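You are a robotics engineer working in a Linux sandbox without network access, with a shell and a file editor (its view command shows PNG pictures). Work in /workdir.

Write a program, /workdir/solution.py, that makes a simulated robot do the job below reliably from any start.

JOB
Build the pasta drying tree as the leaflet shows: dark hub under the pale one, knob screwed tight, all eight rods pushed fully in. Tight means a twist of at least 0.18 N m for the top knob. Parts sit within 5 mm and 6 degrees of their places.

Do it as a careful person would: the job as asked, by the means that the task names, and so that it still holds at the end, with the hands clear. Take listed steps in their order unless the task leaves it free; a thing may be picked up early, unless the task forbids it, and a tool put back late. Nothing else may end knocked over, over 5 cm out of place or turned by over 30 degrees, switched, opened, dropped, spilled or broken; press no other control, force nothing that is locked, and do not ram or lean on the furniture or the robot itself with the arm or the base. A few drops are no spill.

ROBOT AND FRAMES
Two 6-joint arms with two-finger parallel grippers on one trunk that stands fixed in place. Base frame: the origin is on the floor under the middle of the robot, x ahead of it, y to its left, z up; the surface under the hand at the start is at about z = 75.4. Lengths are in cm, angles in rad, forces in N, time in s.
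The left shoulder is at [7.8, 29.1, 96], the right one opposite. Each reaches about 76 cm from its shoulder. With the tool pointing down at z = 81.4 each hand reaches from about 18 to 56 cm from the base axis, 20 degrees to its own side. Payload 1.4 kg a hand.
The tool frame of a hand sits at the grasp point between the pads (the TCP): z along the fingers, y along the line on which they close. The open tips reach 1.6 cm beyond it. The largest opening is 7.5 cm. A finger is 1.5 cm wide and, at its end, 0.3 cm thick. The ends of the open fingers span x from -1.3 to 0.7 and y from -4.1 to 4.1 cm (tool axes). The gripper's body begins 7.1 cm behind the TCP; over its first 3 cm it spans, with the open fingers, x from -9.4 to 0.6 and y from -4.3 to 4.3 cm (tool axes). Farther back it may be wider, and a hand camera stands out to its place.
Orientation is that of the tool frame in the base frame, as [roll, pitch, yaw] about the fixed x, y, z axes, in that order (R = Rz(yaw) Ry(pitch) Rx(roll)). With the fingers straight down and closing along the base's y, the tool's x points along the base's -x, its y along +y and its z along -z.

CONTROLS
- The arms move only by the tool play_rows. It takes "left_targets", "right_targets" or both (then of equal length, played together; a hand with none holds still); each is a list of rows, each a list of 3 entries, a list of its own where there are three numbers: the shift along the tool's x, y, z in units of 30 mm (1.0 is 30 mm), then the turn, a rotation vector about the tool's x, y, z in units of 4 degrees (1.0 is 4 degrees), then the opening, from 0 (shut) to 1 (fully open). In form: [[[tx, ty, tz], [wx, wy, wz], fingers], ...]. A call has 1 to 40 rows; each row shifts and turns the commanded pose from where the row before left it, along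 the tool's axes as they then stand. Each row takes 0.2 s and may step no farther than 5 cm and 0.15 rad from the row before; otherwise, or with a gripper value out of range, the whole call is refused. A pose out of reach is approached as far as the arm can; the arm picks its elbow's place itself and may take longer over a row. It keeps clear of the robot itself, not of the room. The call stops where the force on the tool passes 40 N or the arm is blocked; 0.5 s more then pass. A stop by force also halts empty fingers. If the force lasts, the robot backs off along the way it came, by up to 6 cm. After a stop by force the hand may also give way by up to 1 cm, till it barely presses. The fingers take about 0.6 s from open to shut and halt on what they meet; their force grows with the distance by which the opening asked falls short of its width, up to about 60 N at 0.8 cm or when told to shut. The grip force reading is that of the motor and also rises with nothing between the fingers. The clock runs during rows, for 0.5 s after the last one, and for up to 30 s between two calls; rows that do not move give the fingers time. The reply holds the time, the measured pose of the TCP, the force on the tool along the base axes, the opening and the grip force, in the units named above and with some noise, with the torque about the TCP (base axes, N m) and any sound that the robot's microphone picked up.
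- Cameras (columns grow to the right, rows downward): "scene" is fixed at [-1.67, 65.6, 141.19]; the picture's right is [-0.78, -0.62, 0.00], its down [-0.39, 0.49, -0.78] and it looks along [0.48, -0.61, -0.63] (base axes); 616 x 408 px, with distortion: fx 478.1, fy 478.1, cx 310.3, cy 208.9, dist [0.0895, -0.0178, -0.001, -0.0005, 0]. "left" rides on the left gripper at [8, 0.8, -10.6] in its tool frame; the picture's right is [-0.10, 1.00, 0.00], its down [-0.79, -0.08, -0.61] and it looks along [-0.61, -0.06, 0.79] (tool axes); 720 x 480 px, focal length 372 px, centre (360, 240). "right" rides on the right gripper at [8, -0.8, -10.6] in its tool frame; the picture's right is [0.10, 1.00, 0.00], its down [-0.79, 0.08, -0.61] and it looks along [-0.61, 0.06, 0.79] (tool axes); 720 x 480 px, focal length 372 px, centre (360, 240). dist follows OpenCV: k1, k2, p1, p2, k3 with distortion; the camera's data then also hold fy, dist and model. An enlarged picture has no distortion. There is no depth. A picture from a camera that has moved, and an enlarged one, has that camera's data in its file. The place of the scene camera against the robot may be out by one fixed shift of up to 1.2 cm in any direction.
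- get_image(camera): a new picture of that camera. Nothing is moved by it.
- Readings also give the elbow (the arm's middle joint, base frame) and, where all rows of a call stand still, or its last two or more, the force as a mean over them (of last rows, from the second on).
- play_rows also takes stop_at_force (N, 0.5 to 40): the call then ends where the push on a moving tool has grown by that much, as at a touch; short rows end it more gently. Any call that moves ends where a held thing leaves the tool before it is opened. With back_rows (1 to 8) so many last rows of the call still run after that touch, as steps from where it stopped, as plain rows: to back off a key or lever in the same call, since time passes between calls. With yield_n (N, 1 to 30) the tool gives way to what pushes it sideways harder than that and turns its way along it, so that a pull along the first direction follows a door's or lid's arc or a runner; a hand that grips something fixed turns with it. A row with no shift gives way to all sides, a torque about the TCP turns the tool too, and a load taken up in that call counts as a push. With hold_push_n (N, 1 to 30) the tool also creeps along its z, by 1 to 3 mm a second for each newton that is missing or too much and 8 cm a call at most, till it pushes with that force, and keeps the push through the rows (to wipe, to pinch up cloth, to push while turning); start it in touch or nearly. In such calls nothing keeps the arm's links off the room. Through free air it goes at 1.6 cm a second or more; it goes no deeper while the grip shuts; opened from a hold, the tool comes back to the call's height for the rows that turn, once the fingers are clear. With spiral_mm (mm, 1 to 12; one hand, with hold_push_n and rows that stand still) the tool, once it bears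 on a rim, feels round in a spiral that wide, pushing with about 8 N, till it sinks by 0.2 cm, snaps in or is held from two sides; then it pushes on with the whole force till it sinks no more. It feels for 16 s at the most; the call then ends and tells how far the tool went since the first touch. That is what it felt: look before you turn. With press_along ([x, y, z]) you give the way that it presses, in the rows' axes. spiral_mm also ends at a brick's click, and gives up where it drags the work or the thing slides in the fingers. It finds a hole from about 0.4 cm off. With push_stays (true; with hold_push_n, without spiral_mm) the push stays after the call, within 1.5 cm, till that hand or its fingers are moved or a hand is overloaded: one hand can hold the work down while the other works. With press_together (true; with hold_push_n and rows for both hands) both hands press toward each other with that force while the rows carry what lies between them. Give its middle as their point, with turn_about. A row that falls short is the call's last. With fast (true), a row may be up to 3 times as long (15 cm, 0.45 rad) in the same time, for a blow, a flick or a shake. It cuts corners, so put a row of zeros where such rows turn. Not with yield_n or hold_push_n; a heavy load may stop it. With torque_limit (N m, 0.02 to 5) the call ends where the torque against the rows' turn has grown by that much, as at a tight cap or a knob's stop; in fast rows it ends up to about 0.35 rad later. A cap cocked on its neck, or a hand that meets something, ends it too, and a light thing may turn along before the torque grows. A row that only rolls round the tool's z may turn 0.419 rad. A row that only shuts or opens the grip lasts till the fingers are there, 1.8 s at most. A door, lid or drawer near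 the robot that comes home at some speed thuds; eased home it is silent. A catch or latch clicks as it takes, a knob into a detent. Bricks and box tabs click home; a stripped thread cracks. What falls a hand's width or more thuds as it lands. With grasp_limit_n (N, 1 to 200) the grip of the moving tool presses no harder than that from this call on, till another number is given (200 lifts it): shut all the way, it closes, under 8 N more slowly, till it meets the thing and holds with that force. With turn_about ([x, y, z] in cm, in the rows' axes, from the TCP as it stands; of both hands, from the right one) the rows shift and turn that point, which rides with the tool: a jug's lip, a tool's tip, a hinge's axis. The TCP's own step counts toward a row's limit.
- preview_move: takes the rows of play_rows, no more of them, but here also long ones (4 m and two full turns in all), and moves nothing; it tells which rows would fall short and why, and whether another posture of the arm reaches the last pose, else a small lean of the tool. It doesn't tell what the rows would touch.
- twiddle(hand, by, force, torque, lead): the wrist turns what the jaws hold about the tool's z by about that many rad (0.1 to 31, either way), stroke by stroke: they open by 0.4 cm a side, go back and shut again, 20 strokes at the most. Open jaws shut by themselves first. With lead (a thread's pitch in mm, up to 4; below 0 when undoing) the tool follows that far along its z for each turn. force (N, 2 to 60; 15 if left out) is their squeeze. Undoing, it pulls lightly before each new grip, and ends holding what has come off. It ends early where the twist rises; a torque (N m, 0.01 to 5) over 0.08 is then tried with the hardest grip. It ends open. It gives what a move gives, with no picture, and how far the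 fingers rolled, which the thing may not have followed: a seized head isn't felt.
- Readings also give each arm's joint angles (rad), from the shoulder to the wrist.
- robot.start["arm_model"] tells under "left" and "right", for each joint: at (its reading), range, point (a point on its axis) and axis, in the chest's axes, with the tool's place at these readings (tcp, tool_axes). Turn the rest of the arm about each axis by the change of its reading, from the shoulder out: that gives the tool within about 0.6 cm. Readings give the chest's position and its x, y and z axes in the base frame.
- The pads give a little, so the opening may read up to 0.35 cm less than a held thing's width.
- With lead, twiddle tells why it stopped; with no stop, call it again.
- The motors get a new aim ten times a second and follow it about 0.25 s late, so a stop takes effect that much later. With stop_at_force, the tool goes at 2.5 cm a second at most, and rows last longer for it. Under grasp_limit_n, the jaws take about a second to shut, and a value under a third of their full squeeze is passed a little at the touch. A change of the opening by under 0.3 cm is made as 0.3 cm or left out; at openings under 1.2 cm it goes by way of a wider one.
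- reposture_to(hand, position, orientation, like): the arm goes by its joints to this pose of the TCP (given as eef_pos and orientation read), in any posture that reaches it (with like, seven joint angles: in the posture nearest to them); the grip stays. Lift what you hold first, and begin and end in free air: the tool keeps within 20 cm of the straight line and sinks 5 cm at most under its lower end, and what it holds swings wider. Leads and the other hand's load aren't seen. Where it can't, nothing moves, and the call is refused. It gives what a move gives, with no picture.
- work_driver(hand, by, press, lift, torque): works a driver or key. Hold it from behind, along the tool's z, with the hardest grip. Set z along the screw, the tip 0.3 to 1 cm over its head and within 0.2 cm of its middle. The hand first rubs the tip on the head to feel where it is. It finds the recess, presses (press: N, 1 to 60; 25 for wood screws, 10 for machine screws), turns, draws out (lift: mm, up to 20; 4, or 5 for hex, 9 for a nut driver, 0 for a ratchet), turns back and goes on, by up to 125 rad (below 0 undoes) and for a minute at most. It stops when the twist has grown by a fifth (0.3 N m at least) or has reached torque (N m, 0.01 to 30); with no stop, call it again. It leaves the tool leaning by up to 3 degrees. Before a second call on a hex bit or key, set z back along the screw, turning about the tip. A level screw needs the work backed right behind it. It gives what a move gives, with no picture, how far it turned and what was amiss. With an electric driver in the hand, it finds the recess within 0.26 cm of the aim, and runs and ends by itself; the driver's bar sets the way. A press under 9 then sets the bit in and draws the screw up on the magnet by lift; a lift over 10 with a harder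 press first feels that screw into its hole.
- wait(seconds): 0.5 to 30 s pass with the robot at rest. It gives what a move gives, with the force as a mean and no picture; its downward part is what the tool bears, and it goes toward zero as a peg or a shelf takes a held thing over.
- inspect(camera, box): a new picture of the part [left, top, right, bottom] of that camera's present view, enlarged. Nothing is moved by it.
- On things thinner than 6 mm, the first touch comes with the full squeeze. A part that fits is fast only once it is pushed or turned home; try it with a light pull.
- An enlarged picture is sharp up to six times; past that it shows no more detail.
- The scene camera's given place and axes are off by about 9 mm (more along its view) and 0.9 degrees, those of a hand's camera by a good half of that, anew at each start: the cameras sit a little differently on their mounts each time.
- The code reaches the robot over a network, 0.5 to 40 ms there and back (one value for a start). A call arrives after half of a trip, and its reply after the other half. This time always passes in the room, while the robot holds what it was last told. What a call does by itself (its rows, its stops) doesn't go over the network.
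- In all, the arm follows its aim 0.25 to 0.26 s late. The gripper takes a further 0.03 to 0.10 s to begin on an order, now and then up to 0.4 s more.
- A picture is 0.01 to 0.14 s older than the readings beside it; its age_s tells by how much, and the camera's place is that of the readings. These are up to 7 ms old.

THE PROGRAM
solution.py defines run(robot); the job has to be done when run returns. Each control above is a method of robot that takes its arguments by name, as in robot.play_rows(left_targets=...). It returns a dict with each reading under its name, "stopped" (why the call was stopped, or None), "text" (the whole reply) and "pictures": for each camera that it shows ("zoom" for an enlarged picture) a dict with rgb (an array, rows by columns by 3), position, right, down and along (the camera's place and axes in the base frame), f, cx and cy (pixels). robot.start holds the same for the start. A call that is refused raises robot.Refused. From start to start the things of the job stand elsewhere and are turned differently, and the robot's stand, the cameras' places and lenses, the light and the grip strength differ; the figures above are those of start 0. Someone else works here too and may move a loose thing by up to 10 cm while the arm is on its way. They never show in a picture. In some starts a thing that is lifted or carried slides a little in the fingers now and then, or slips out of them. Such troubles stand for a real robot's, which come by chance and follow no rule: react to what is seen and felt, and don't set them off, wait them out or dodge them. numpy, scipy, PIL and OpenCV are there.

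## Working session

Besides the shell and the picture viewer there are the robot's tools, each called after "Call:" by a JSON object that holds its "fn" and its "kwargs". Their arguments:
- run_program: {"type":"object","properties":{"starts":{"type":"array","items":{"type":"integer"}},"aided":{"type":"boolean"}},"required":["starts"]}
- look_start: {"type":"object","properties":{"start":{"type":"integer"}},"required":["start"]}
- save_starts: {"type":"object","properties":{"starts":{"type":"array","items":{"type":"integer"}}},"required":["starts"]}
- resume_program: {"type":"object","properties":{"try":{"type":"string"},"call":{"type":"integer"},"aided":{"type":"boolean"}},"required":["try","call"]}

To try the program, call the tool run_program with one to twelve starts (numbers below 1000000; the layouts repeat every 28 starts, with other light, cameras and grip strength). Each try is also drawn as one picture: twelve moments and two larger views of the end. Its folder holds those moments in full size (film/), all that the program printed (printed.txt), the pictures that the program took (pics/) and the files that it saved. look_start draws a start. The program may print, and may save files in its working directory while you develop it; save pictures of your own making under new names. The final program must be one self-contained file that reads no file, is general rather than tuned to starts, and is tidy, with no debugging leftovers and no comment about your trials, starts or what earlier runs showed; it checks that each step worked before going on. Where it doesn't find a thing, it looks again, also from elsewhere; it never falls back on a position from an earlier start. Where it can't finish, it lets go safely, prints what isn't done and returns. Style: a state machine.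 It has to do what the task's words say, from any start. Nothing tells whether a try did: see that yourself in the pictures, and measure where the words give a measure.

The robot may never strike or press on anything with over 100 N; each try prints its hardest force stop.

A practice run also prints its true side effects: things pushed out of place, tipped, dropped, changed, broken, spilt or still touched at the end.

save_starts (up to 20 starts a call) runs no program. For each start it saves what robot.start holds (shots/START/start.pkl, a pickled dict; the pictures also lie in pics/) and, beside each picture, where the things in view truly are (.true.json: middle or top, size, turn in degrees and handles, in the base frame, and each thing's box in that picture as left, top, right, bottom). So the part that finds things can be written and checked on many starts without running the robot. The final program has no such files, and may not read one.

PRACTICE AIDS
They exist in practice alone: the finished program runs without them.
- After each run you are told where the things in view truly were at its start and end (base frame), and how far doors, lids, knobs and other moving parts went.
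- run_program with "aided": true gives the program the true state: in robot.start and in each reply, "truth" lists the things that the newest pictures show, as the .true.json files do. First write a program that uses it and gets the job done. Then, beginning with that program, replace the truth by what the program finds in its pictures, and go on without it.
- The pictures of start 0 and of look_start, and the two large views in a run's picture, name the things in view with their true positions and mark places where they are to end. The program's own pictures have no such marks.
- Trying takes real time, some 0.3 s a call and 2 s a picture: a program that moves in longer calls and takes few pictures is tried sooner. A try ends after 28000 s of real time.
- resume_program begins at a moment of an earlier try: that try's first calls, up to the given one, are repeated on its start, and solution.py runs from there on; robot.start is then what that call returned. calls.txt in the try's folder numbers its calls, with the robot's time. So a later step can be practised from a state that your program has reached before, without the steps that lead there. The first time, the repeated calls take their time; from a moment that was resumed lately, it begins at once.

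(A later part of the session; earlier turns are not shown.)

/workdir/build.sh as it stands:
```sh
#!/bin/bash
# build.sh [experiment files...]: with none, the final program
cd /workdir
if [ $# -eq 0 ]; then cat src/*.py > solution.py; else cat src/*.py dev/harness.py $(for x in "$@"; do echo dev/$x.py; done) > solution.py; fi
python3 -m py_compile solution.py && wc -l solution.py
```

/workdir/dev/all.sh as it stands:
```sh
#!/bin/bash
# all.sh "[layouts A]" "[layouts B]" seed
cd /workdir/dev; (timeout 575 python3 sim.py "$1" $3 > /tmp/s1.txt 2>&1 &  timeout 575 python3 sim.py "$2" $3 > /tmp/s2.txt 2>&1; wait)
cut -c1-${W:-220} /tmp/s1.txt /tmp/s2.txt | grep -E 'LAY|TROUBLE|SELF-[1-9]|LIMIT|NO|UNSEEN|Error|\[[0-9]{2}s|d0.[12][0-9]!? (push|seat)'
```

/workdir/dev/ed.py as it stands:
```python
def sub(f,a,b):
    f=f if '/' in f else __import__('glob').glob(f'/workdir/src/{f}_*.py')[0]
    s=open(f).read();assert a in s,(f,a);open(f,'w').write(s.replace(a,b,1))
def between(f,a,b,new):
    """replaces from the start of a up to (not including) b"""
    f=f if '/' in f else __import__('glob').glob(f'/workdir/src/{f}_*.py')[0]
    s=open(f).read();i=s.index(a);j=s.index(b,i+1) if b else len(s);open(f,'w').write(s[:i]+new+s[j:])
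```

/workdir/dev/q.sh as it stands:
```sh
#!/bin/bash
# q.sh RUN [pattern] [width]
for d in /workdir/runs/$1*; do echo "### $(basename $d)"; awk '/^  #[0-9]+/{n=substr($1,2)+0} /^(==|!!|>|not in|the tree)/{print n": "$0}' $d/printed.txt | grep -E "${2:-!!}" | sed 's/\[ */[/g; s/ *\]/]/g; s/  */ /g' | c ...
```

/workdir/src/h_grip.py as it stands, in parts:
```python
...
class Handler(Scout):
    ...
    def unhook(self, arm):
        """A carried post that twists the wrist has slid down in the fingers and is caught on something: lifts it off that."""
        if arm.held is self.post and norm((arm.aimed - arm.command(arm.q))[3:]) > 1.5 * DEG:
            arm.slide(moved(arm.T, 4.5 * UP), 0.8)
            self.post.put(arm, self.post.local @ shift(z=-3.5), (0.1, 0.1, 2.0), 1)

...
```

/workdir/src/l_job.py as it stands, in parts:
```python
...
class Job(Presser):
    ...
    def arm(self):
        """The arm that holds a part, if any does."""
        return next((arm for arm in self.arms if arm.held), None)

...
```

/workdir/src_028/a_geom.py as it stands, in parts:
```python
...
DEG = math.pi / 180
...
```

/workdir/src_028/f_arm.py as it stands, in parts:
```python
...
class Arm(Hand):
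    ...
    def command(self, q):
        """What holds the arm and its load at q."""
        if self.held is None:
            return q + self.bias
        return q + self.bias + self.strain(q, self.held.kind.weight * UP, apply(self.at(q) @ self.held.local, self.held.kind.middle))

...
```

Call:
{"fn": "run_program", "kwargs": {"starts": [139,120,130,135,116], "aided": true}}

```text
start 139: the program ran to its end; ended at 158 s after 70 calls; force stops 0; side effects: none; picture: runs/031_start139/film.png
truly, at the start (base frame, cm): square post middle [62.0, -24.0, 90.8], turned -90.0 degrees; dark hub middle [62.0, 31.0, 78.0], turned -90.0 degrees; drying rod middle [46.0, 29.5, 78.1], turned 0.0 degrees; drying rod middle [46.0, 33.7, 78.1], turned 0.0 degrees; drying rod middle [46.0, 37.9, 78.1], turned 0.0 degrees; drying rod middle [46.0, 42.1, 78.1], turned 0.0 degrees; pale hub middle [62.0, 40.5, 78.0], turned -90.0 degrees; drying rod middle [46.0, -13.5, 78.1], turned 0.0 degrees; drying rod middle [46.0, -17.7, 78.1], turned 0.0 degrees; drying rod middle [46.0, -21.9, 78.1], turned 0.0 degrees; drying rod middle [46.0, -26.1, 78.1], turned 0.0 degrees; top knob middle [70.4, -12.6, 77.0], turned -86.0 degrees
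truly, at the end (base frame, cm): square post middle [53.0, 8.0, 92.0], turned -90.0 degrees; dark hub middle [62.0, 31.0, 78.0], turned -90.0 degrees; drying rod middle [46.0, 29.5, 78.1], turned 0.0 degrees; drying rod middle [46.0, 33.7, 78.1], turned 0.0 degrees; drying rod middle [46.0, 37.9, 78.1], turned 0.0 degrees; drying rod middle [46.0, 42.1, 78.1], turned 0.0 degrees; pale hub middle [62.0, 40.5, 78.0], turned -90.0 degrees; drying rod middle [46.0, -13.5, 78.1], turned 0.0 degrees; drying rod middle [46.0, -17.7, 78.1], turned 0.0 degrees; drying rod middle [46.0, -21.9, 78.1], turned 0.0 degrees; drying rod middle [46.0, -26.1, 78.1], turned 0.0 degrees; top knob middle [70.4, -12.6, 77.0], turned -86.0 degrees; marble base middle [53.0, 8.0, 78.9], turned -90.0 degrees; blue work board middle [52.0, 8.0, 77.5], turned -90.0 degrees
p[ 27.56 -30.76 100.86] F[ 0.5  0.5 -0.5] M[ 0.   -0.03  0.02] g3.72 0   
........................................................................................................................................................................................................................................................................................................................................................................................................................................................................................................................................................................................................................................................................................................................................................................................................................................................................................................................................................................................................................................................................................................................................................................................................................................................................................................................................................................................................................................................................................................................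........................................................................................................................................................................................................................................................................................................................................................................................................................................................................................................................................................................................................................................................................................................................................................................................................................................................................................................................................................................
wall 312 cpu 55 calls 70

start 120: the program ran to its end; ended at 141 s after 65 calls; force stops 0; side effects: none; picture: runs/031_start120/film.png
truly, at the start (base frame, cm): square post middle [47.0, -34.0, 90.8], turned -90.0 degrees; dark hub middle [47.0, 21.0, 78.0], turned -90.0 degrees; drying rod middle [31.0, 19.5, 78.1], turned 0.0 degrees; drying rod middle [31.0, 23.7, 78.1], turned 0.0 degrees; drying rod middle [31.0, 27.9, 78.1], turned 0.0 degrees; drying rod middle [31.0, 32.1, 78.1], turned 0.0 degrees; pale hub middle [47.0, 30.5, 78.0], turned -90.0 degrees; drying rod middle [31.0, -23.5, 78.1], turned 0.0 degrees; drying rod middle [31.0, -27.7, 78.1], turned 0.0 degrees; drying rod middle [31.0, -31.9, 78.1], turned 0.0 degrees; drying rod middle [31.0, -36.1, 78.1], turned 0.0 degrees; top knob middle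 [56.4, -28.6, 77.0], turned -89.0 degrees; marble base middle [38.0, -2.0, 78.9], turned -90.0 degrees; blue work board middle [37.0, -2.0, 77.5], turned -90.0 degrees
truly, at the end (base frame, cm): square post middle [38.0, -2.0, 92.0], turned -90.0 degrees; dark hub middle [47.0, 21.0, 78.0], turned -90.0 degrees; drying rod middle [31.0, 19.5, 78.1], turned 0.0 degrees; drying rod middle [31.0, 23.7, 78.1], turned 0.0 degrees; drying rod middle [31.0, 27.9, 78.1], turned 0.0 degrees; drying rod middle [31.0, 32.1, 78.1], turned 0.0 degrees; pale hub middle [47.0, 30.5, 78.0], turned -90.0 degrees; drying rod middle [31.0, -23.5, 78.1], turned 0.0 degrees; drying rod middle [31.0, -27.7, 78.1], turned 0.0 degrees; drying rod middle [31.0, -31.9, 78.1], turned 0.0 degrees; drying rod middle [31.0, -36.1, 78.1], turned 0.0 degrees; top knob middle [56.4, -28.6, 77.0], turned -89.0 degrees; marble base middle [38.0, -2.0, 78.9], turned -90.0 degrees; blue work board middle [37.0, -2.0, 77.5], turned -90.0 degrees
10 p[ 27.35 -31.46 101.45] F[1.1 0.8 1. ] M[ 0.05  0.02 -0.03] g3.72 0   
............................................................................................................................................................................................................................................................................................................................................................................................................................................................................................................................................................................................................................................................................................................................................................................................................................................................................................................................................................................................................................................................................................................................................................................................................................................................................................................................................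....................................................................................................................................................................................................................................................................................................................................................................................................................................................................................................................................................................................................................................................................................................................................................................................................................................................................................................................................................................................................................................................................................................................................................
wall 279 cpu 51 calls 65

start 130: the program ran to its end; ended at 133 s after 62 calls; force stops 0; side effects: none; picture: runs/031_start130/film.png
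truly, at the start (base frame, cm): square post middle [52.0, -29.0, 90.8], turned -90.0 degrees; dark hub middle [52.0, 26.0, 78.0], turned -90.0 degrees; drying rod middle [36.0, 24.5, 78.1], turned 0.0 degrees; drying rod middle [36.0, 28.7, 78.1], turned 0.0 degrees; drying rod middle [36.0, 32.9, 78.1], turned 0.0 degrees; drying rod middle [36.0, 37.1, 78.1], turned 0.0 degrees; pale hub middle [52.0, 35.5, 78.0], turned -90.0 degrees; drying rod middle [36.0, -18.5, 78.1], turned 0.0 degrees; drying rod middle [36.0, -22.7, 78.1], turned 0.0 degrees; drying rod middle [36.0, -26.9, 78.1], turned 0.0 degrees; drying rod middle [36.0, -31.1, 78.1], turned 0.0 degrees; top knob middle [49.4, -22.2, 78.2], turned -14.0 degrees; marble base middle [43.0, 3.0, 78.9], turned -90.0 degrees; blue work board middle [42.0, 3.0, 77.5], turned -90.0 degrees
truly, at the end (base frame, cm): square post middle [43.0, 3.0, 92.0], turned -90.0 degrees; dark hub middle [52.0, 26.0, 78.0], turned -90.0 degrees; drying rod middle [36.0, 24.5, 78.1], turned 0.0 degrees; drying rod middle [36.0, 28.7, 78.1], turned 0.0 degrees; drying rod middle [36.0, 32.9, 78.1], turned 0.0 degrees; drying rod middle [36.0, 37.1, 78.1], turned 0.0 degrees; pale hub middle [52.0, 35.5, 78.0], turned -90.0 degrees; drying rod middle [36.0, -18.5, 78.1], turned 0.0 degrees; drying rod middle [36.0, -22.7, 78.1], turned 0.0 degrees; drying rod middle [36.0, -26.9, 78.1], turned 0.0 degrees; drying rod middle [36.0, -31.1, 78.1], turned 0.0 degrees; top knob middle [49.4, -22.2, 78.2], turned -14.0 degrees; marble base middle [43.0, 3.0, 78.9], turned -90.0 degrees; blue work board middle [42.0, 3.0, 77.5], turned -90.0 degrees
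n1 p[ 26.61 -30.41 101.4 ] F[2.8 1.4 4.7] M[-0.02  0.07 -0.02] g3.72 0   
......................................................................................................................................................................................................................................................................................................................................................................................................................................................................................................................................................................................................................................................................................................................................................................................................................................................................................................................................................................................................................................................................................................................................................................................................................................................................................................................................................................................................................................................................................................................................................................................................................................................................................................................................................................................................................................................................................................................................................................................................................................................................................................................................................................................................................................................................................................................................................................................................................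..........................................................................
wall 262 cpu 44 calls 62

start 135: the program ran to its end; ended at 156 s after 68 calls; force stops 0; side effects: none; picture: runs/031_start135/film.png
truly, at the start (base frame, cm): square post middle [57.0, -29.0, 90.8], turned -90.0 degrees; dark hub middle [57.0, 26.0, 78.0], turned -90.0 degrees; drying rod middle [41.0, 24.5, 78.1], turned 0.0 degrees; drying rod middle [41.0, 28.7, 78.1], turned 0.0 degrees; drying rod middle [41.0, 32.9, 78.1], turned 0.0 degrees; drying rod middle [41.0, 37.1, 78.1], turned 0.0 degrees; pale hub middle [57.0, 35.5, 78.0], turned -90.0 degrees; drying rod middle [41.0, -18.5, 78.1], turned 0.0 degrees; drying rod middle [41.0, -22.7, 78.1], turned 0.0 degrees; drying rod middle [41.0, -26.9, 78.1], turned 0.0 degrees; drying rod middle [41.0, -31.1, 78.1], turned 0.0 degrees; top knob middle [52.8, -24.5, 78.2], turned 140.0 degrees; marble base middle [48.0, 3.0, 78.9], turned -90.0 degrees; blue work board middle [47.0, 3.0, 77.5], turned -90.0 degrees
truly, at the end (base frame, cm): square post middle [48.0, 3.0, 92.0], turned -90.0 degrees; dark hub middle [57.0, 26.0, 78.0], turned -90.0 degrees; drying rod middle [41.0, 24.5, 78.1], turned 0.0 degrees; drying rod middle [41.0, 28.7, 78.1], turned 0.0 degrees; drying rod middle [41.0, 32.9, 78.1], turned 0.0 degrees; drying rod middle [41.0, 37.1, 78.1], turned 0.0 degrees; pale hub middle [57.0, 35.5, 78.0], turned -90.0 degrees; drying rod middle [41.0, -18.5, 78.1], turned 0.0 degrees; drying rod middle [41.0, -22.7, 78.1], turned 0.0 degrees; drying rod middle [41.0, -26.9, 78.1], turned 0.0 degrees; drying rod middle [41.0, -31.1, 78.1], turned 0.0 degrees; top knob middle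 [52.8, -24.5, 78.2], turned 140.0 degrees; marble base middle [48.0, 3.0, 78.9], turned -90.0 degrees; blue work board middle [47.0, 3.0, 77.5], turned -90.0 degrees
n1 p[ 27.58 -30.57 101.51] F[-1.3  1.2 -1.4] M[0.02 0.02 0.01] g3.71 0   
...............................................................................................................................................................................................................................................................................................................................................................................................................................................................................................................................................................................................................................................................................................................................................................................................................................................................................................................................................................................................................................................................................................................................................................................................................................................................................................................................................................................................................................................................................................................................................................................................................................................................................................................................................................................................................................................................................................................................................................................................................................................................................................................................................................................................................................................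.................................................................................................................................................................................................................................................
wall 309 cpu 54 calls 68

start 116: the program ran to its end; ended at 140 s after 67 calls; force stops 0; side effects: none; picture: runs/031_start116/film.png
truly, at the start (base frame, cm): square post middle [47.0, -34.0, 90.8], turned -90.0 degrees; dark hub middle [47.0, 21.0, 78.0], turned -90.0 degrees; drying rod middle [31.0, 19.5, 78.1], turned 0.0 degrees; drying rod middle [31.0, 23.7, 78.1], turned 0.0 degrees; drying rod middle [31.0, 27.9, 78.1], turned 0.0 degrees; drying rod middle [31.0, 32.1, 78.1], turned 0.0 degrees; pale hub middle [47.0, 30.5, 78.0], turned -90.0 degrees; drying rod middle [31.0, -23.5, 78.1], turned 0.0 degrees; drying rod middle [31.0, -27.7, 78.1], turned 0.0 degrees; drying rod middle [31.0, -31.9, 78.1], turned 0.0 degrees; drying rod middle [31.0, -36.1, 78.1], turned 0.0 degrees; top knob middle [56.0, -25.3, 77.0], turned -91.0 degrees; marble base middle [38.0, -2.0, 78.9], turned -90.0 degrees; blue work board middle [37.0, -2.0, 77.5], turned -90.0 degrees; pasta tree leaflet middle [67.5, -2.0, 88.7], turned -90.0 degrees
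truly, at the end (base frame, cm): square post middle [38.0, -2.0, 92.0], turned -92.0 degrees; dark hub middle [47.0, 21.0, 78.0], turned -90.0 degrees; drying rod middle [31.0, 19.5, 78.1], turned 0.0 degrees; drying rod middle [31.0, 23.7, 78.1], turned 0.0 degrees; drying rod middle [31.0, 27.9, 78.1], turned 0.0 degrees; drying rod middle [31.0, 32.1, 78.1], turned 0.0 degrees; pale hub middle [47.0, 30.5, 78.0], turned -90.0 degrees; drying rod middle [31.0, -23.5, 78.1], turned 0.0 degrees; drying rod middle [31.0, -27.7, 78.1], turned 0.0 degrees; drying rod middle [31.0, -31.9, 78.1], turned 0.0 degrees; drying rod middle [31.0, -36.1, 78.1], turned 0.0 degrees; top knob middle [56.0, -25.6, 77.0], turned -90.0 degrees; marble base middle [38.0, -2.0, 78.9], turned -90.0 degrees; blue work board middle [37.0, -2.0, 77.5], turned -90.0 degrees
y n10 p[ 25.81 -31.16 100.72] F[0.9 0.3 2.2] M[0.03 0.   0.08] g3.71 0   
.....................................................................................................................................................................................................................................................................................................................................................................................................................................................................................................................................................................................................................................................................................................................................................................................................................................................................................................................................................................................................................................................................................................................................................................................................................................................................................................................................................................................................................................................................................................................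...........................................................................................................................................................................................................................................................................................................................................................................................................................................................................................................................................................................................................................................................................................................................................................................................................................................................................................................................................................................
wall 266 cpu 48 calls 67
```

```bash
cd /workdir; ./build.sh >/dev/null; for d in runs/031*; do echo "# $(basename $d) $(grep -E '^(!! |== (REG|FIN))' $d/printed.txt | head -12 | sed 's/  */ /g; s/!! //; s/ wall.*//' | cut -c1-80 | tr '\n' ';')"; done
```

```text
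# 031_start116 SLID, then up 3.3;UNHOOK 0.4 raised 0.0 believed 100.4 [94.0];UNHOOK 9.1 raised 4.5 believed 99.2 [96.3];== FINISH post call 62 t133;
# 031_start120 SLID, then up 3.3;UNHOOK 0.3 raised 0.0 believed 100.1 [94.0];UNHOOK 8.9 raised 4.4 believed 98.7 [96.0];== FINISH post call 60 t134;
# 031_start130 SLID, then up 2.0;UNHOOK 2.9 raised 4.5 believed 100.1 [97.3];UNHOOK 0.2 raised 0.0 believed 98.5 [96.0];== FINISH post call 57 t126;
# 031_start135 SLID, then up 3.3;UNHOOK 0.9 raised 0.0 believed 99.9 [94.0];UNHOOK 9.5 raised 4.2 believed 99.2 [96.4];== FINISH post call 63 t148;
# 031_start139 SLID, then up 3.3;UNHOOK 0.6 raised 0.0 believed 99.4 [94.0];UNHOOK 8.4 raised 4.2 believed 98.7 [96.8];== FINISH post call 65 t152;
```

```bash
cd /workdir/dev; python3 - <<'E'
from ed import *
sub('h','(arm.aimed - arm.command(arm.q))[3:]) > 1.5 * DEG','(arm.aimed - arm.command(arm.q))[3:]) > 2 * DEG')
E
cd ..; W=170 dev/all.sh "[0,2,24]" "[26,27,17]" 3; ./build.sh xj xd
```

```text
 post   clear4.9 take r az-0t76r0 d0.11 seat1 0.08 [3s]
LAYOUT 0 [48.0, 8.0] FINISH  troubles 0 clock 1106 pics 138 cpu 55
 dark h take l az0t39r0 LAY[31.85  4.23] take r az90t42r0 d0.04 seat1 0.05 [2s]
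 knob   take r az-0t30r0 LAY[33.73  9.91] take r az90t6r0 d0.04 seat1 0.04 screw r 18 az95t52r0 seat1 0.04 [9s]
 rod 6   180 take r az-0t30r0 d0.05 push r az56t64r74 z0 hold az-48t73r0 SELF-1.1 SELF-0.9 SELF-1.0 seat1 0.08 [6s]
 rod 7   -45 take r az-54t0r-54 d0.10 push r az45t60r90 z-0 hold az-36t91r0 seat1 0.07 [5s]
LAYOUT 2 [43.0, -7.0] FINISH  troubles 0 clock 1164 pics 141 cpu 60
 dark h take l az-0t42r0 LAY[ 45.91 -12.75] take l az10t63r0 d0.04 seat1 0.04 [2s]
 pale h take l az0t42r0 LAY[46.46 13.45] take l az40t57r0 d0.04 seat1 0.04 [2s]
 rod 4   135 take l az-0t48r0 d0.04 push l az-83t70r-67 z-1 hold az60t82r0 SELF-0.9 SELF-1.0 SELF-1.1 SELF-1.0 seat1 0.08 [5s]
LAYOUT 24 (58, 3) FINISH  troubles 0 clock 1172 pics 145 cpu 44
 post   clear9.0 take r az-0t68r0 d0.13 seat1 0.11 [3s]
 rod 1     0 take l az-0t6r0 d0.18! d0.16! d0.14 push l az-83t61r-86 z-0 hold az18t91r0 seat1 0.17 [6s]
 rod 2    90 take l az180t12r180 d0.23! d0.20! d0.14 push l az-14t61r-97 z0 hold az72t91r0 seat1 0.08 [7s]
 rod 4   135 take l az180t6r-180 LAY[ 31.  -18.5] take r az152t0r152 d0.06 SELF-1.0 SELF-1.7 SELF-1.6 SELF-0.9 push r az45t60r-90 z3 hold az-72t82r0 SELF-1.5 SELF-1.7 SEL
LAYOUT 26 [38.0, 3.0] FINISH  troubles 0 clock 1147 pics 153 cpu 101
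 dark h take l az-0t42r0 LAY[47.59 -6.63] take l az-10t54r0 d0.04 seat1 0.04 [4s]
 knob   take r az18t41r23 LAY[38.96  2.77] take r az-174t0r66 d0.04 seat1 0.04 screw l 18 az38t70r0 seat1 0.04 [5s]
LAYOUT 27 [53.0, 8.0] FINISH  troubles 0 clock 1175 pics 151 cpu 52
 rod 2    90 take l az0t6r0 d0.17! d0.11 push l az6t90r-90 z-0 hold az72t73r0 seat1 0.07 [8s]
 rod 5   -90 take r az-0t48r0 d0.10 push r az52t70r-67 z-1 hold az-66t73r0 seat1 0.08 [7s]
LAYOUT 17 [43.0, 3.0] FINISH  troubles 0 clock 1095 pics 141 cpu 57
2538 solution.py
```

Call:
{"fn": "run_program", "kwargs": {"starts": [135,138,139,143,131,141,112,124], "aided": true}}

```text
start 135: the program ran to its end; ended at 1796 s after 351 calls; force stops 0; side effects: none; picture: runs/032_start135/film.png
truly, at the start (base frame, cm): square post middle [57.0, -29.0, 90.8], turned -90.0 degrees; dark hub middle [57.0, 26.0, 78.0], turned -90.0 degrees; drying rod middle [41.0, 24.5, 78.1], turned 0.0 degrees; drying rod middle [41.0, 28.7, 78.1], turned 0.0 degrees; drying rod middle [41.0, 32.9, 78.1], turned 0.0 degrees; drying rod middle [41.0, 37.1, 78.1], turned 0.0 degrees; pale hub middle [57.0, 35.5, 78.0], turned -90.0 degrees; drying rod middle [41.0, -18.5, 78.1], turned 0.0 degrees; drying rod middle [41.0, -22.7, 78.1], turned 0.0 degrees; drying rod middle [41.0, -26.9, 78.1], turned 0.0 degrees; drying rod middle [41.0, -31.1, 78.1], turned 0.0 degrees; top knob middle [52.8, -24.5, 78.2], turned 140.0 degrees; marble base middle [48.0, 3.0, 78.9], turned -90.0 degrees; blue work board middle [47.0, 3.0, 77.5], turned -90.0 degrees
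truly, at the end (base frame, cm): square post middle [57.7, -10.6, 78.7], turned -138.0 degrees; dark hub middle [57.0, 26.0, 78.0], turned -90.0 degrees; drying rod middle [41.0, 24.5, 78.1], turned 0.0 degrees; drying rod middle [41.0, 28.7, 78.1], turned 0.0 degrees; drying rod middle [41.0, 32.9, 78.1], turned 0.0 degrees; drying rod middle [41.0, 37.1, 78.1], turned 0.0 degrees; pale hub middle [57.0, 35.5, 78.0], turned -90.0 degrees; drying rod middle [41.0, -18.5, 78.1], turned 0.0 degrees; drying rod middle [41.0, -22.7, 78.1], turned 0.0 degrees; drying rod middle [41.0, -26.9, 78.1], turned 0.0 degrees; drying rod middle [41.0, -31.1, 78.1], turned 0.0 degrees; top knob middle [52.8, -24.5, 78.2], turned 140.0 degrees; marble base middle [48.0, 3.0, 78.9], turned -90.0 degrees; blue work board middle [47.0, 3.0, 77.5], turned -90.0 degrees
p[ 27.76 -30.16 101.62] F[1.8 2.7 3.8] M[-0.01  0.07 -0.1 ] g1.9 0   
.........................................................................................................................................................................................................................................................................................................................................................................................................................................................................................................................................................................................................................................................................................................................................................................................................................................................................................................................................................................................................................................................................................................................................................................................................................................................................................................................................................................................................................................................................................................................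.......................................................................................................................................................................................................................................................................................................................................................................................................................................................................................................................................................................................................................................................................................................................................................................................................................................................................................................................................................................
wall 3165 cpu 1346 calls 351

start 138: the program ran to its end; ended at 1070 s after 577 calls; force stops 0; side effects: none; picture: runs/032_start138/film.png
truly, at the start (base frame, cm): square post middle [47.0, -29.0, 90.8], turned -90.0 degrees; dark hub middle [47.0, 26.0, 78.0], turned -90.0 degrees; drying rod middle [31.0, 24.5, 78.1], turned 0.0 degrees; drying rod middle [31.0, 28.7, 78.1], turned 0.0 degrees; drying rod middle [31.0, 32.9, 78.1], turned 0.0 degrees; drying rod middle [31.0, 37.1, 78.1], turned 0.0 degrees; pale hub middle [47.0, 35.5, 78.0], turned -90.0 degrees; drying rod middle [31.0, -18.5, 78.1], turned 0.0 degrees; drying rod middle [31.0, -22.7, 78.1], turned 0.0 degrees; drying rod middle [31.0, -26.9, 78.1], turned 0.0 degrees; drying rod middle [31.0, -31.1, 78.1], turned 0.0 degrees; top knob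 middle [25.8, -36.5, 77.6], turned -113.0 degrees; marble base middle [38.0, 3.0, 78.9], turned -90.0 degrees; blue work board middle [37.0, 3.0, 77.5], turned -90.0 degrees; pasta tree leaflet middle [67.5, 3.0, 88.7], turned -90.0 degrees
truly, at the end (base frame, cm): square post middle [38.0, 3.0, 92.0], turned -90.0 degrees; dark hub middle [38.1, 3.0, 100.7], turned -90.0 degrees; drying rod middle [38.0, 12.0, 100.7], turned 91.0 degrees; drying rod middle [31.0, 28.7, 78.1], turned 0.0 degrees; drying rod middle [31.0, 32.9, 78.1], turned 0.0 degrees; drying rod middle [31.0, 37.1, 78.1], turned 0.0 degrees; pale hub middle [38.1, 3.0, 103.5], turned -135.0 degrees; drying rod middle [47.1, 2.9, 100.7], turned -1.0 degrees; drying rod middle [31.0, -22.7, 78.1], turned 0.0 degrees; drying rod middle [31.0, -26.9, 78.1], turned 0.0 degrees; drying rod middle [31.0, -31.1, 78.1], turned 0.0 degrees; top knob middle [38.0, 3.0, 106.5], turned 7.0 degrees; marble base middle [38.0, 3.0, 78.9], turned -90.0 degrees; blue work board middle [37.0, 3.0, 77.5], turned -90.0 degrees
26.39 -31.52 100.88] F[-3.1 -1.6 -3.9] M[ 0.05 -0.11  0.06] g5.07 0   
.........................................................................................................................................................................................................................................................................................................................................................................................................................................................................................................................................................................................................................................................................................................................................................................................................................................................................................................................................................................................................................................................................................................................................................................................................................................................................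.......................................................................................................................................................................................................................................................................................................................................................................................................................................................................................................................................................................................................................................................................................................................................................................................................................................................................................................................................................................................................................................................................................................................................................................................................................
wall 2296 cpu 200 calls 577

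start 139: the program ran to its end; ended at 1192 s after 620 calls; force stops 0; side effects: none; picture: runs/032_start139/film.png
truly, at the start (base frame, cm): square post middle [62.0, -24.0, 90.8], turned -90.0 degrees; dark hub middle [62.0, 31.0, 78.0], turned -90.0 degrees; drying rod middle [46.0, 29.5, 78.1], turned 0.0 degrees; drying rod middle [46.0, 33.7, 78.1], turned 0.0 degrees; drying rod middle [46.0, 37.9, 78.1], turned 0.0 degrees; drying rod middle [46.0, 42.1, 78.1], turned 0.0 degrees; pale hub middle [62.0, 40.5, 78.0], turned -90.0 degrees; drying rod middle [46.0, -13.5, 78.1], turned 0.0 degrees; drying rod middle [46.0, -17.7, 78.1], turned 0.0 degrees; drying rod middle [46.0, -21.9, 78.1], turned 0.0 degrees; drying rod middle [46.0, -26.1, 78.1], turned 0.0 degrees; top knob middle [70.4, -12.6, 77.0], turned -86.0 degrees
truly, at the end (base frame, cm): square post middle [53.2, 8.0, 92.0], turned -90.0 degrees; dark hub middle [53.4, 8.0, 100.7], turned -90.0 degrees; drying rod middle [46.0, 29.5, 78.1], turned 0.0 degrees; drying rod middle [46.0, 33.7, 78.1], turned 0.0 degrees; drying rod middle [46.0, 37.9, 78.1], turned 0.0 degrees; drying rod middle [46.0, 42.1, 78.1], turned 0.0 degrees; pale hub middle [53.5, 8.0, 103.5], turned -135.0 degrees; drying rod middle [62.5, 7.7, 100.5], turned -2.0 degrees; drying rod middle [45.9, -17.7, 78.1], turned 0.0 degrees; drying rod middle [46.0, -21.9, 78.1], turned 0.0 degrees; drying rod middle [46.0, -26.1, 78.1], turned 0.0 degrees; top knob middle [53.5, 8.0, 106.5], turned -29.0 degrees; marble base middle [53.0, 8.0, 78.9], turned -90.0 degrees; blue work board middle [52.0, 8.0, 77.5], turned -90.0 degrees
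27.48 -31.1  101.14] F[ 0.   0.5 -1.3] M[ 0.   -0.02 -0.05] g2.87 0   
.........................................................................................................................................................................................................................................................................................................................................................................................................................................................................................................................................................................................................................................................................................................................................................................................................................................................................................................................................................................................................................................................................................................................................................................................................................................................................................................................................................................................................................................................................................................................................................................................................................................................................................................................................................................................................................................................................................................................................................................................................................................................................................................................................................................................................................................................................................................................................................................................................................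.......................................................................
wall 2474 cpu 252 calls 620

start 143: the program ran to its end; ended at 1017 s after 573 calls; force stops 0; side effects: none; picture: runs/032_start143/film.png
truly, at the start (base frame, cm): square post middle [52.0, -39.0, 90.8], turned -90.0 degrees; dark hub middle [52.0, 16.0, 78.0], turned -90.0 degrees; drying rod middle [36.0, 14.5, 78.1], turned 0.0 degrees; drying rod middle [36.0, 18.7, 78.1], turned 0.0 degrees; drying rod middle [36.0, 22.9, 78.1], turned 0.0 degrees; drying rod middle [36.0, 27.1, 78.1], turned 0.0 degrees; pale hub middle [52.0, 25.5, 78.0], turned -90.0 degrees; drying rod middle [36.0, -28.5, 78.1], turned 0.0 degrees; drying rod middle [36.0, -32.7, 78.1], turned 0.0 degrees; drying rod middle [36.0, -36.9, 78.1], turned 0.0 degrees; drying rod middle [36.0, -41.1, 78.1], turned 0.0 degrees; top knob middle [56.4, -27.3, 78.2], turned 175.0 degrees; marble base middle [43.0, -7.0, 78.9], turned -90.0 degrees; blue work board middle [42.0, -7.0, 77.5], turned -90.0 degrees
truly, at the end (base frame, cm): square post middle [43.2, -7.0, 92.0], turned -90.0 degrees; dark hub middle [43.4, -7.0, 100.7], turned 90.0 degrees; drying rod middle [43.4, 2.1, 100.7], turned -90.0 degrees; drying rod middle [36.0, 18.7, 78.1], turned 0.0 degrees; drying rod middle [36.0, 22.9, 78.1], turned 0.0 degrees; drying rod middle [36.0, 27.1, 78.1], turned 0.0 degrees; pale hub middle [43.4, -7.0, 103.5], turned -135.0 degrees; drying rod middle [52.4, -7.1, 100.5], turned -1.0 degrees; drying rod middle [36.0, -32.7, 78.1], turned 0.0 degrees; drying rod middle [36.0, -36.9, 78.1], turned 0.0 degrees; drying rod middle [36.0, -41.1, 78.1], turned 0.0 degrees; top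 knob middle [43.5, -6.9, 106.5], turned -154.0 degrees; marble base middle [43.0, -7.0, 78.9], turned -90.0 degrees; blue work board middle [42.0, -7.0, 77.5], turned -90.0 degrees
26.59 -31.59 101.28] F[-0.3  1.8 -0.3] M[-0.03 -0.03 -0.01] g5.07 0   
...................................................................................................................................................................................................................................................................................................................................................................................................................................................................................................................................................................................................................................................................................................................................................................................................................................................................................................................................................................................................................................................................................................................................................................................................................................................................................................................................................................................................................................................................................................................................................................................................................................................................................................................................................................................................................................................................................................................................................................................................................................................................................................................................................................................................................................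.............................................................................................................................................................................................................................................................
wall 2158 cpu 155 calls 573

start 131: the program ran to its end; ended at 1132 s after 584 calls; force stops 0; side effects: none; picture: runs/032_start131/film.png
truly, at the start (base frame, cm): square post middle [52.0, -34.0, 90.8], turned -90.0 degrees; dark hub middle [52.0, 21.0, 78.0], turned -90.0 degrees; drying rod middle [36.0, 19.5, 78.1], turned 0.0 degrees; drying rod middle [36.0, 23.7, 78.1], turned 0.0 degrees; drying rod middle [36.0, 27.9, 78.1], turned 0.0 degrees; drying rod middle [36.0, 32.1, 78.1], turned 0.0 degrees; pale hub middle [52.0, 30.5, 78.0], turned -90.0 degrees; drying rod middle [36.0, -23.5, 78.1], turned 0.0 degrees; drying rod middle [36.0, -27.7, 78.1], turned 0.0 degrees; drying rod middle [36.0, -31.9, 78.1], turned 0.0 degrees; drying rod middle [36.0, -36.1, 78.1], turned 0.0 degrees; top knob middle [56.0, -27.3, 78.2], turned 47.0 degrees; marble base middle [43.0, -2.0, 78.9], turned -90.0 degrees; blue work board middle [42.0, -2.0, 77.5], turned -90.0 degrees
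truly, at the end (base frame, cm): square post middle [43.0, -2.0, 92.0], turned -90.0 degrees; dark hub middle [43.0, -2.0, 100.7], turned 0.0 degrees; drying rod middle [36.0, 19.5, 78.1], turned 0.0 degrees; drying rod middle [36.0, 23.7, 78.1], turned 0.0 degrees; drying rod middle [36.0, 27.9, 78.1], turned 0.0 degrees; drying rod middle [36.0, 32.1, 78.1], turned 0.0 degrees; pale hub middle [43.0, -2.0, 103.5], turned -135.0 degrees; drying rod middle [52.0, -2.1, 100.7], turned -1.0 degrees; drying rod middle [42.7, -11.0, 100.7], turned 88.0 degrees; drying rod middle [36.0, -31.9, 78.1], turned 0.0 degrees; drying rod middle [36.0, -36.1, 78.1], turned 0.0 degrees; top knob middle [43.0, -2.0, 106.5], turned 100.0 degrees; marble base middle [43.0, -2.0, 78.9], turned -90.0 degrees; blue work board middle [42.0, -2.0, 77.5], turned -90.0 degrees
p[ 27.68 -30.36 102.06] F[1.1 2.3 1.3] M[-0.01  0.04 -0.03] g2.87 0   
....................................................................................................................................................................................................................................................................................................................................................................................................................................................................................................................................................................................................................................................................................................................................................................................................................................................................................................................................................................................................................................................................................................................................................................................................................................................................................................................................................................................................................................................................................................................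............................................................................................................................................................................................................................................................................................................................................................................................................................................................................................................................................................................................................................................................................................................................................................................................................................................................................................................................................................................
wall 2389 cpu 237 calls 584

start 141: the program ran to its end; ended at 1218 s after 650 calls; force stops 0; side effects: none; picture: runs/032_start141/film.png
truly, at the start (base frame, cm): square post middle [57.0, -29.0, 90.8], turned -90.0 degrees; dark hub middle [57.0, 26.0, 78.0], turned -90.0 degrees; drying rod middle [41.0, 24.5, 78.1], turned 0.0 degrees; drying rod middle [41.0, 28.7, 78.1], turned 0.0 degrees; drying rod middle [41.0, 32.9, 78.1], turned 0.0 degrees; drying rod middle [41.0, 37.1, 78.1], turned 0.0 degrees; pale hub middle [57.0, 35.5, 78.0], turned -90.0 degrees; drying rod middle [41.0, -18.5, 78.1], turned 0.0 degrees; drying rod middle [41.0, -22.7, 78.1], turned 0.0 degrees; drying rod middle [41.0, -26.9, 78.1], turned 0.0 degrees; drying rod middle [41.0, -31.1, 78.1], turned 0.0 degrees; top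 knob middle [56.1, -23.6, 78.2], turned -109.0 degrees; marble base middle [48.0, 3.0, 78.9], turned -90.0 degrees; blue work board middle [47.0, 3.0, 77.5], turned -90.0 degrees
truly, at the end (base frame, cm): square post middle [48.0, 3.0, 92.0], turned -90.0 degrees; dark hub middle [48.0, 2.9, 100.7], turned -90.0 degrees; drying rod middle [48.0, 12.0, 100.6], turned 90.0 degrees; drying rod middle [41.0, 28.7, 78.1], turned 0.0 degrees; drying rod middle [41.0, 32.9, 78.1], turned 0.0 degrees; drying rod middle [41.0, 37.1, 78.1], turned 0.0 degrees; pale hub middle [48.0, 2.9, 103.5], turned 135.0 degrees; drying rod middle [57.0, 2.7, 100.7], turned -2.0 degrees; drying rod middle [41.0, -22.7, 78.1], turned 0.0 degrees; drying rod middle [41.0, -26.9, 78.1], turned 0.0 degrees; drying rod middle [41.0, -31.1, 78.1], turned 0.0 degrees; top knob middle [48.0, 3.0, 106.5], turned -8.0 degrees; marble base middle [48.0, 3.0, 78.9], turned -90.0 degrees; blue work board middle [47.0, 3.0, 77.5], turned -90.0 degrees
p[ 26.38 -31.09 100.68] F[-1.6 -1.5 -0.7] M[0.02 0.05 0.08] g5.09 0   
.......................................................................................................................................................................................................................................................................................................................................................................................................................................................................................................................................................................................................................................................................................................................................................................................................................................................................................................................................................................................................................................................................................................................................................................................................................................................................................................................................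.........................................................................................................................................................................................................................................................................................................................................................................................................................................................................................................................................................................................................................................................................................................................................................................................................................................................................................................................................................................................................................................................................................................................................................
wall 2530 cpu 206 calls 650

start 112: the program ran to its end; ended at 1072 s after 565 calls; force stops 0; side effects: none; picture: runs/032_start112/film.png
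truly, at the start (base frame, cm): square post middle [57.0, -24.0, 90.8], turned -90.0 degrees; dark hub middle [57.0, 31.0, 78.0], turned -90.0 degrees; drying rod middle [41.0, 29.5, 78.1], turned 0.0 degrees; drying rod middle [41.0, 33.7, 78.1], turned 0.0 degrees; drying rod middle [41.0, 37.9, 78.1], turned 0.0 degrees; drying rod middle [41.0, 42.1, 78.1], turned 0.0 degrees; pale hub middle [57.0, 40.5, 78.0], turned -90.0 degrees; drying rod middle [41.0, -13.5, 78.1], turned 0.0 degrees; drying rod middle [41.0, -17.7, 78.1], turned 0.0 degrees; drying rod middle [41.0, -21.9, 78.1], turned 0.0 degrees; drying rod middle [41.0, -26.1, 78.1], turned 0.0 degrees; top knob middle [49.5, -9.5, 78.2], turned -70.0 degrees; marble base middle [48.0, 8.0, 78.9], turned -90.0 degrees; blue work board middle [47.0, 8.0, 77.5], turned -90.0 degrees
truly, at the end (base frame, cm): square post middle [48.0, 8.0, 92.0], turned -90.0 degrees; dark hub middle [48.0, 7.9, 100.7], turned -90.0 degrees; drying rod middle [41.0, 29.5, 78.1], turned 0.0 degrees; drying rod middle [41.0, 33.7, 78.1], turned 0.0 degrees; drying rod middle [41.0, 37.9, 78.1], turned 0.0 degrees; drying rod middle [41.0, 42.1, 78.1], turned 0.0 degrees; pale hub middle [48.0, 7.9, 103.5], turned -135.0 degrees; drying rod middle [57.1, 7.7, 100.7], turned -2.0 degrees; drying rod middle [47.9, -1.1, 100.4], turned 89.0 degrees; drying rod middle [41.0, -21.9, 78.1], turned -1.0 degrees; drying rod middle [41.0, -26.1, 78.1], turned 0.0 degrees; top knob middle [48.0, 8.0, 106.5], turned -91.0 degrees; marble base middle [48.0, 8.0, 78.9], turned -90.0 degrees; blue work board middle [47.0, 8.0, 77.5], turned -90.0 degrees
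p[ 26.86 -30.65 101.22] F[-1.4 -1.4 -1.2] M[0.04 0.02 0.02] g2.89 0   
.........................................................................................................................................................................................................................................................................................................................................................................................................................................................................................................................................................................................................................................................................................................................................................................................................................................................................................................................................................................................................................................................................................................................................................................................................................................................................................................................................................................................................................................................................................................................................................................................................................................................................................................................................................................................................................................................................................................................................................................................................................................................................................................................................................................................................................................................................................................................................................................................................................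.......................................................................
wall 2238 cpu 168 calls 565

start 124: the program ran to its end; ended at 1118 s after 595 calls; force stops 0; side effects: none; picture: runs/032_start124/film.png
truly, at the start (base frame, cm): square post middle [57.0, -24.0, 90.8], turned -90.0 degrees; dark hub middle [57.0, 31.0, 78.0], turned -90.0 degrees; drying rod middle [41.0, 29.5, 78.1], turned 0.0 degrees; drying rod middle [41.0, 33.7, 78.1], turned 0.0 degrees; drying rod middle [41.0, 37.9, 78.1], turned 0.0 degrees; drying rod middle [41.0, 42.1, 78.1], turned 0.0 degrees; pale hub middle [57.0, 40.5, 78.0], turned -90.0 degrees; drying rod middle [41.0, -13.5, 78.1], turned 0.0 degrees; drying rod middle [41.0, -17.7, 78.1], turned 0.0 degrees; drying rod middle [41.0, -21.9, 78.1], turned 0.0 degrees; drying rod middle [41.0, -26.1, 78.1], turned 0.0 degrees; top knob middle [49.6, -9.8, 78.2], turned 163.0 degrees; marble base middle [48.0, 8.0, 78.9], turned -90.0 degrees; blue work board middle [47.0, 8.0, 77.5], turned -90.0 degrees
truly, at the end (base frame, cm): square post middle [48.0, 8.0, 92.0], turned -91.0 degrees; dark hub middle [48.0, 8.0, 100.7], turned -93.0 degrees; drying rod middle [41.0, 29.5, 78.1], turned 0.0 degrees; drying rod middle [41.0, 33.7, 78.1], turned 0.0 degrees; drying rod middle [41.0, 37.9, 78.1], turned 0.0 degrees; drying rod middle [41.0, 42.1, 78.1], turned 0.0 degrees; pale hub middle [48.0, 8.0, 103.5], turned -138.0 degrees; drying rod middle [45.2, -13.6, 78.0], turned 0.0 degrees; drying rod middle [41.0, -17.7, 78.1], turned 0.0 degrees; drying rod middle [41.0, -21.9, 78.1], turned 0.0 degrees; drying rod middle [41.0, -26.1, 78.1], turned 0.0 degrees; marble base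 middle [48.0, 8.0, 78.9], turned -90.0 degrees; blue work board middle [47.0, 8.0, 77.5], turned -90.0 degrees
 27.17 -30.53 101.53] F[-0.4  0.4 -0.5] M[-0.02 -0.02 -0.02] g2.9 0   
.........................................................................................................................................................................................................................................................................................................................................................................................................................................................................................................................................................................................................................................................................................................................................................................................................................................................................................................................................................................................................................................................................................................................................................................................................................................................................................................................................................................................................................................................................................................................................................................................................................................................................................................................................................................................................................................................................................................................................................................................................................................................................................................................................................................................................................................................................................................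.......................................................................................................................................................................................
wall 2234 cpu 192 calls 595
```

```bash
cd /workdir; ./build.sh; for s in 135 139 124; do dev/q.sh 032_start$s '!!|FINISH|not in' 130 | grep -v "cut short: dropped" | awk '{k=$0; sub(/^[0-9]+: /,"",k); if(k!=p) print; p=k}' | head -22; done
```

```text
2394 solution.py
### 032_start135
33: !! DROPPED post 0.8 from [50.6 1.06 84.15] [([57.7, -10.6, 78.7], -138.0, 100)]
77: !! TROUBLE LOCATE the post is nowhere to be seen
346: == FINISH post call 346 t1778 wall 3151 T:post[57.7,-10.6,78.7]y-138t100 dark[57.0,26.0,78.0]y-90t0 pale[57.0,35.5,78.0]y-90t
346: not in place: post, dark hub, pale hub, knob, rod 1, rod 2, rod 3, rod 4, rod 5, rod 6, rod 7, rod 8
### 032_start139
41: !! DROPPED post 0.8 from [55.27 4.96 83.35] [([54.8, 4.6, 93.4], -89.0, 1)]
94: !! DROPPED dark hub 0.0 from [61.91 31.39 79.72] [([62.3, 30.9, 78.0], -90.0, 0)]
184: !! TROUBLE GRASP no grip gets the knob to its place
198: !! TROUBLE GRASP a place is out of the right arm's reach
209: !! DROPPED knob 0.8 from [38.08 13.35 83.05] [([38.4, 13.1, 78.2], -21.0, 90)]
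444: !! DROPPED rod 5 0.4 from [54.29 -1.67 83.68] [([54.0, -5.0, 77.1], -5.0, 7)]
543: !! DROPPED rod 6 0.8 from [54.34 -7.83 95.92] [([62.5, 7.7, 100.5], -2.0, 89), ([58.9, -7.7, 77.1], 78.0, 87)]
556: !! TROUBLE GRASP no grip gets the rod 6 to its place
608: == FINISH rod 6 call 608 t1176 wall 2446 T:post[53.2,8.0,92.0]y-90t1 dark[53.4,8.0,100.7]y-90t1 pale[53.5,8.0,103.5]y-135t1 r
608: not in place: rod 1, rod 2, rod 3, rod 4, rod 6, rod 7, rod 8
### 032_start124
33: !! DROPPED post 0.0 from [57.53 -20.68 82.68] [([57.0, -21.4, 93.8], -90.0, 0)]
87: !! DROPPED dark hub 0.0 from [56.38 32.1 80.1] [([57.0, 31.2, 78.0], -90.0, 0)]
187: !! DROPPED knob 0.15 from [50.83 -9.09 84.05] [([50.5, -9.8, 78.2], 160.0, 0)]
416: !! DROPPED rod 5 0.8 from [60.93 7.15 95.8] [([61.6, 14.6, 77.1], -35.0, 22)]
431: !! TROUBLE VERIFY the rod 5 stands 0.50 cm out of its seat
442: !! TROUBLE GRASP the fingers missed the rod 5
453: !! TROUBLE GRASP the rod 5 is not where it was
513: !! TROUBLE PRESENT the rod 5 could not be lined up
590: == FINISH rod 5 call 590 t1107 wall 2222 T:post[48.0,8.0,92.0]y-91t0 dark[48.0,8.0,100.7]y-93t0 pale[48.0,8.0,103.5]y-138t0 k
590: not in place: rod 1, rod 2, rod 3, rod 4, rod 5, rod 6, rod 7, rod 8
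```

```bash
cd /workdir; for s in 138 143 131 141 112; do echo "# $s $(grep -E '^!! ' runs/032_start$s/printed.txt | grep -v 'cut short: dropped' | sed 's/ from .*//; s/!! //; s/TROUBLE //' | tr '\n' ';' | cut -c1-420)"; done
```

```text
# 138 DROPPED post 0.0;DROPPED rod 5 0.4;DROPPED rod 1 0.15;
# 143 DROPPED pale hub 0.4;DROPPED knob 0.0;DROPPED rod 5 0.0;DROPPED rod 1 0.0;
# 131 DROPPED knob 0.15;DROPPED rod 5 0.15;DROPPED rod 6 0.8;
# 141 DROPPED post 0.4;DROPPED dark hub 0.0;DROPPED pale hub 0.8;DROPPED rod 5 0.4;DROPPED rod 1 0.0;
# 112 DROPPED pale hub 0.4;DROPPED rod 5 0.4;GRASP no grip gets the rod 5 to its place;DROPPED rod 6 0.4;
```

```bash
cd /workdir; cat src/*.py | cmp - solution.py && echo "solution.py = final build"; grep -n -i -E "truth|pickle|open\(|imwrite|debug|todo:|start [0-9]|run [0-9]|trial" solution.py | head; head -32 solution.py; rm -rf src_032; cp -r src src_032
```

```text
solution.py = final build
2247:        if not todo:
import contextlib
import enum
import functools
import itertools
import math

import cv2
import numpy as np
from scipy.linalg import block_diag
from scipy.ndimage import gaussian_filter1d, maximum_filter1d, median_filter, minimum_filter1d
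from scipy.sparse.csgraph import dijkstra
from scipy.spatial import ConvexHull
from scipy.spatial.transform import Rotation

# ---------------------------------------------------------------- geometry (cm, rad)

DEG = math.pi / 180
UP = np.array([0.0, 0.0, 1.0])


def rx(a):
    c, s = math.cos(a), math.sin(a)
    return np.array([[1, 0, 0], [0, c, -s], [0, s, c]])


def ry(a):
    c, s = math.cos(a), math.sin(a)
    return np.array([[c, 0, s], [0, 1, 0], [-s, 0, c]])


def rz(a):
    c, s = math.cos(a), math.sin(a)
```

```bash
cd /workdir && ./build.sh && wc -l solution.py && python3 -c "import ast;ast.parse(open('solution.py').read());print('ok')" && diff <(cat src/*.py) solution.py && echo same; ls runs | tail -5; df -h /workdir | tail -1
```

```text
2394 solution.py
2394 solution.py
ok
same
032_start135
032_start138
032_start139
032_start141
032_start143
/dev/vda        252G   11G   71G  14% /
```

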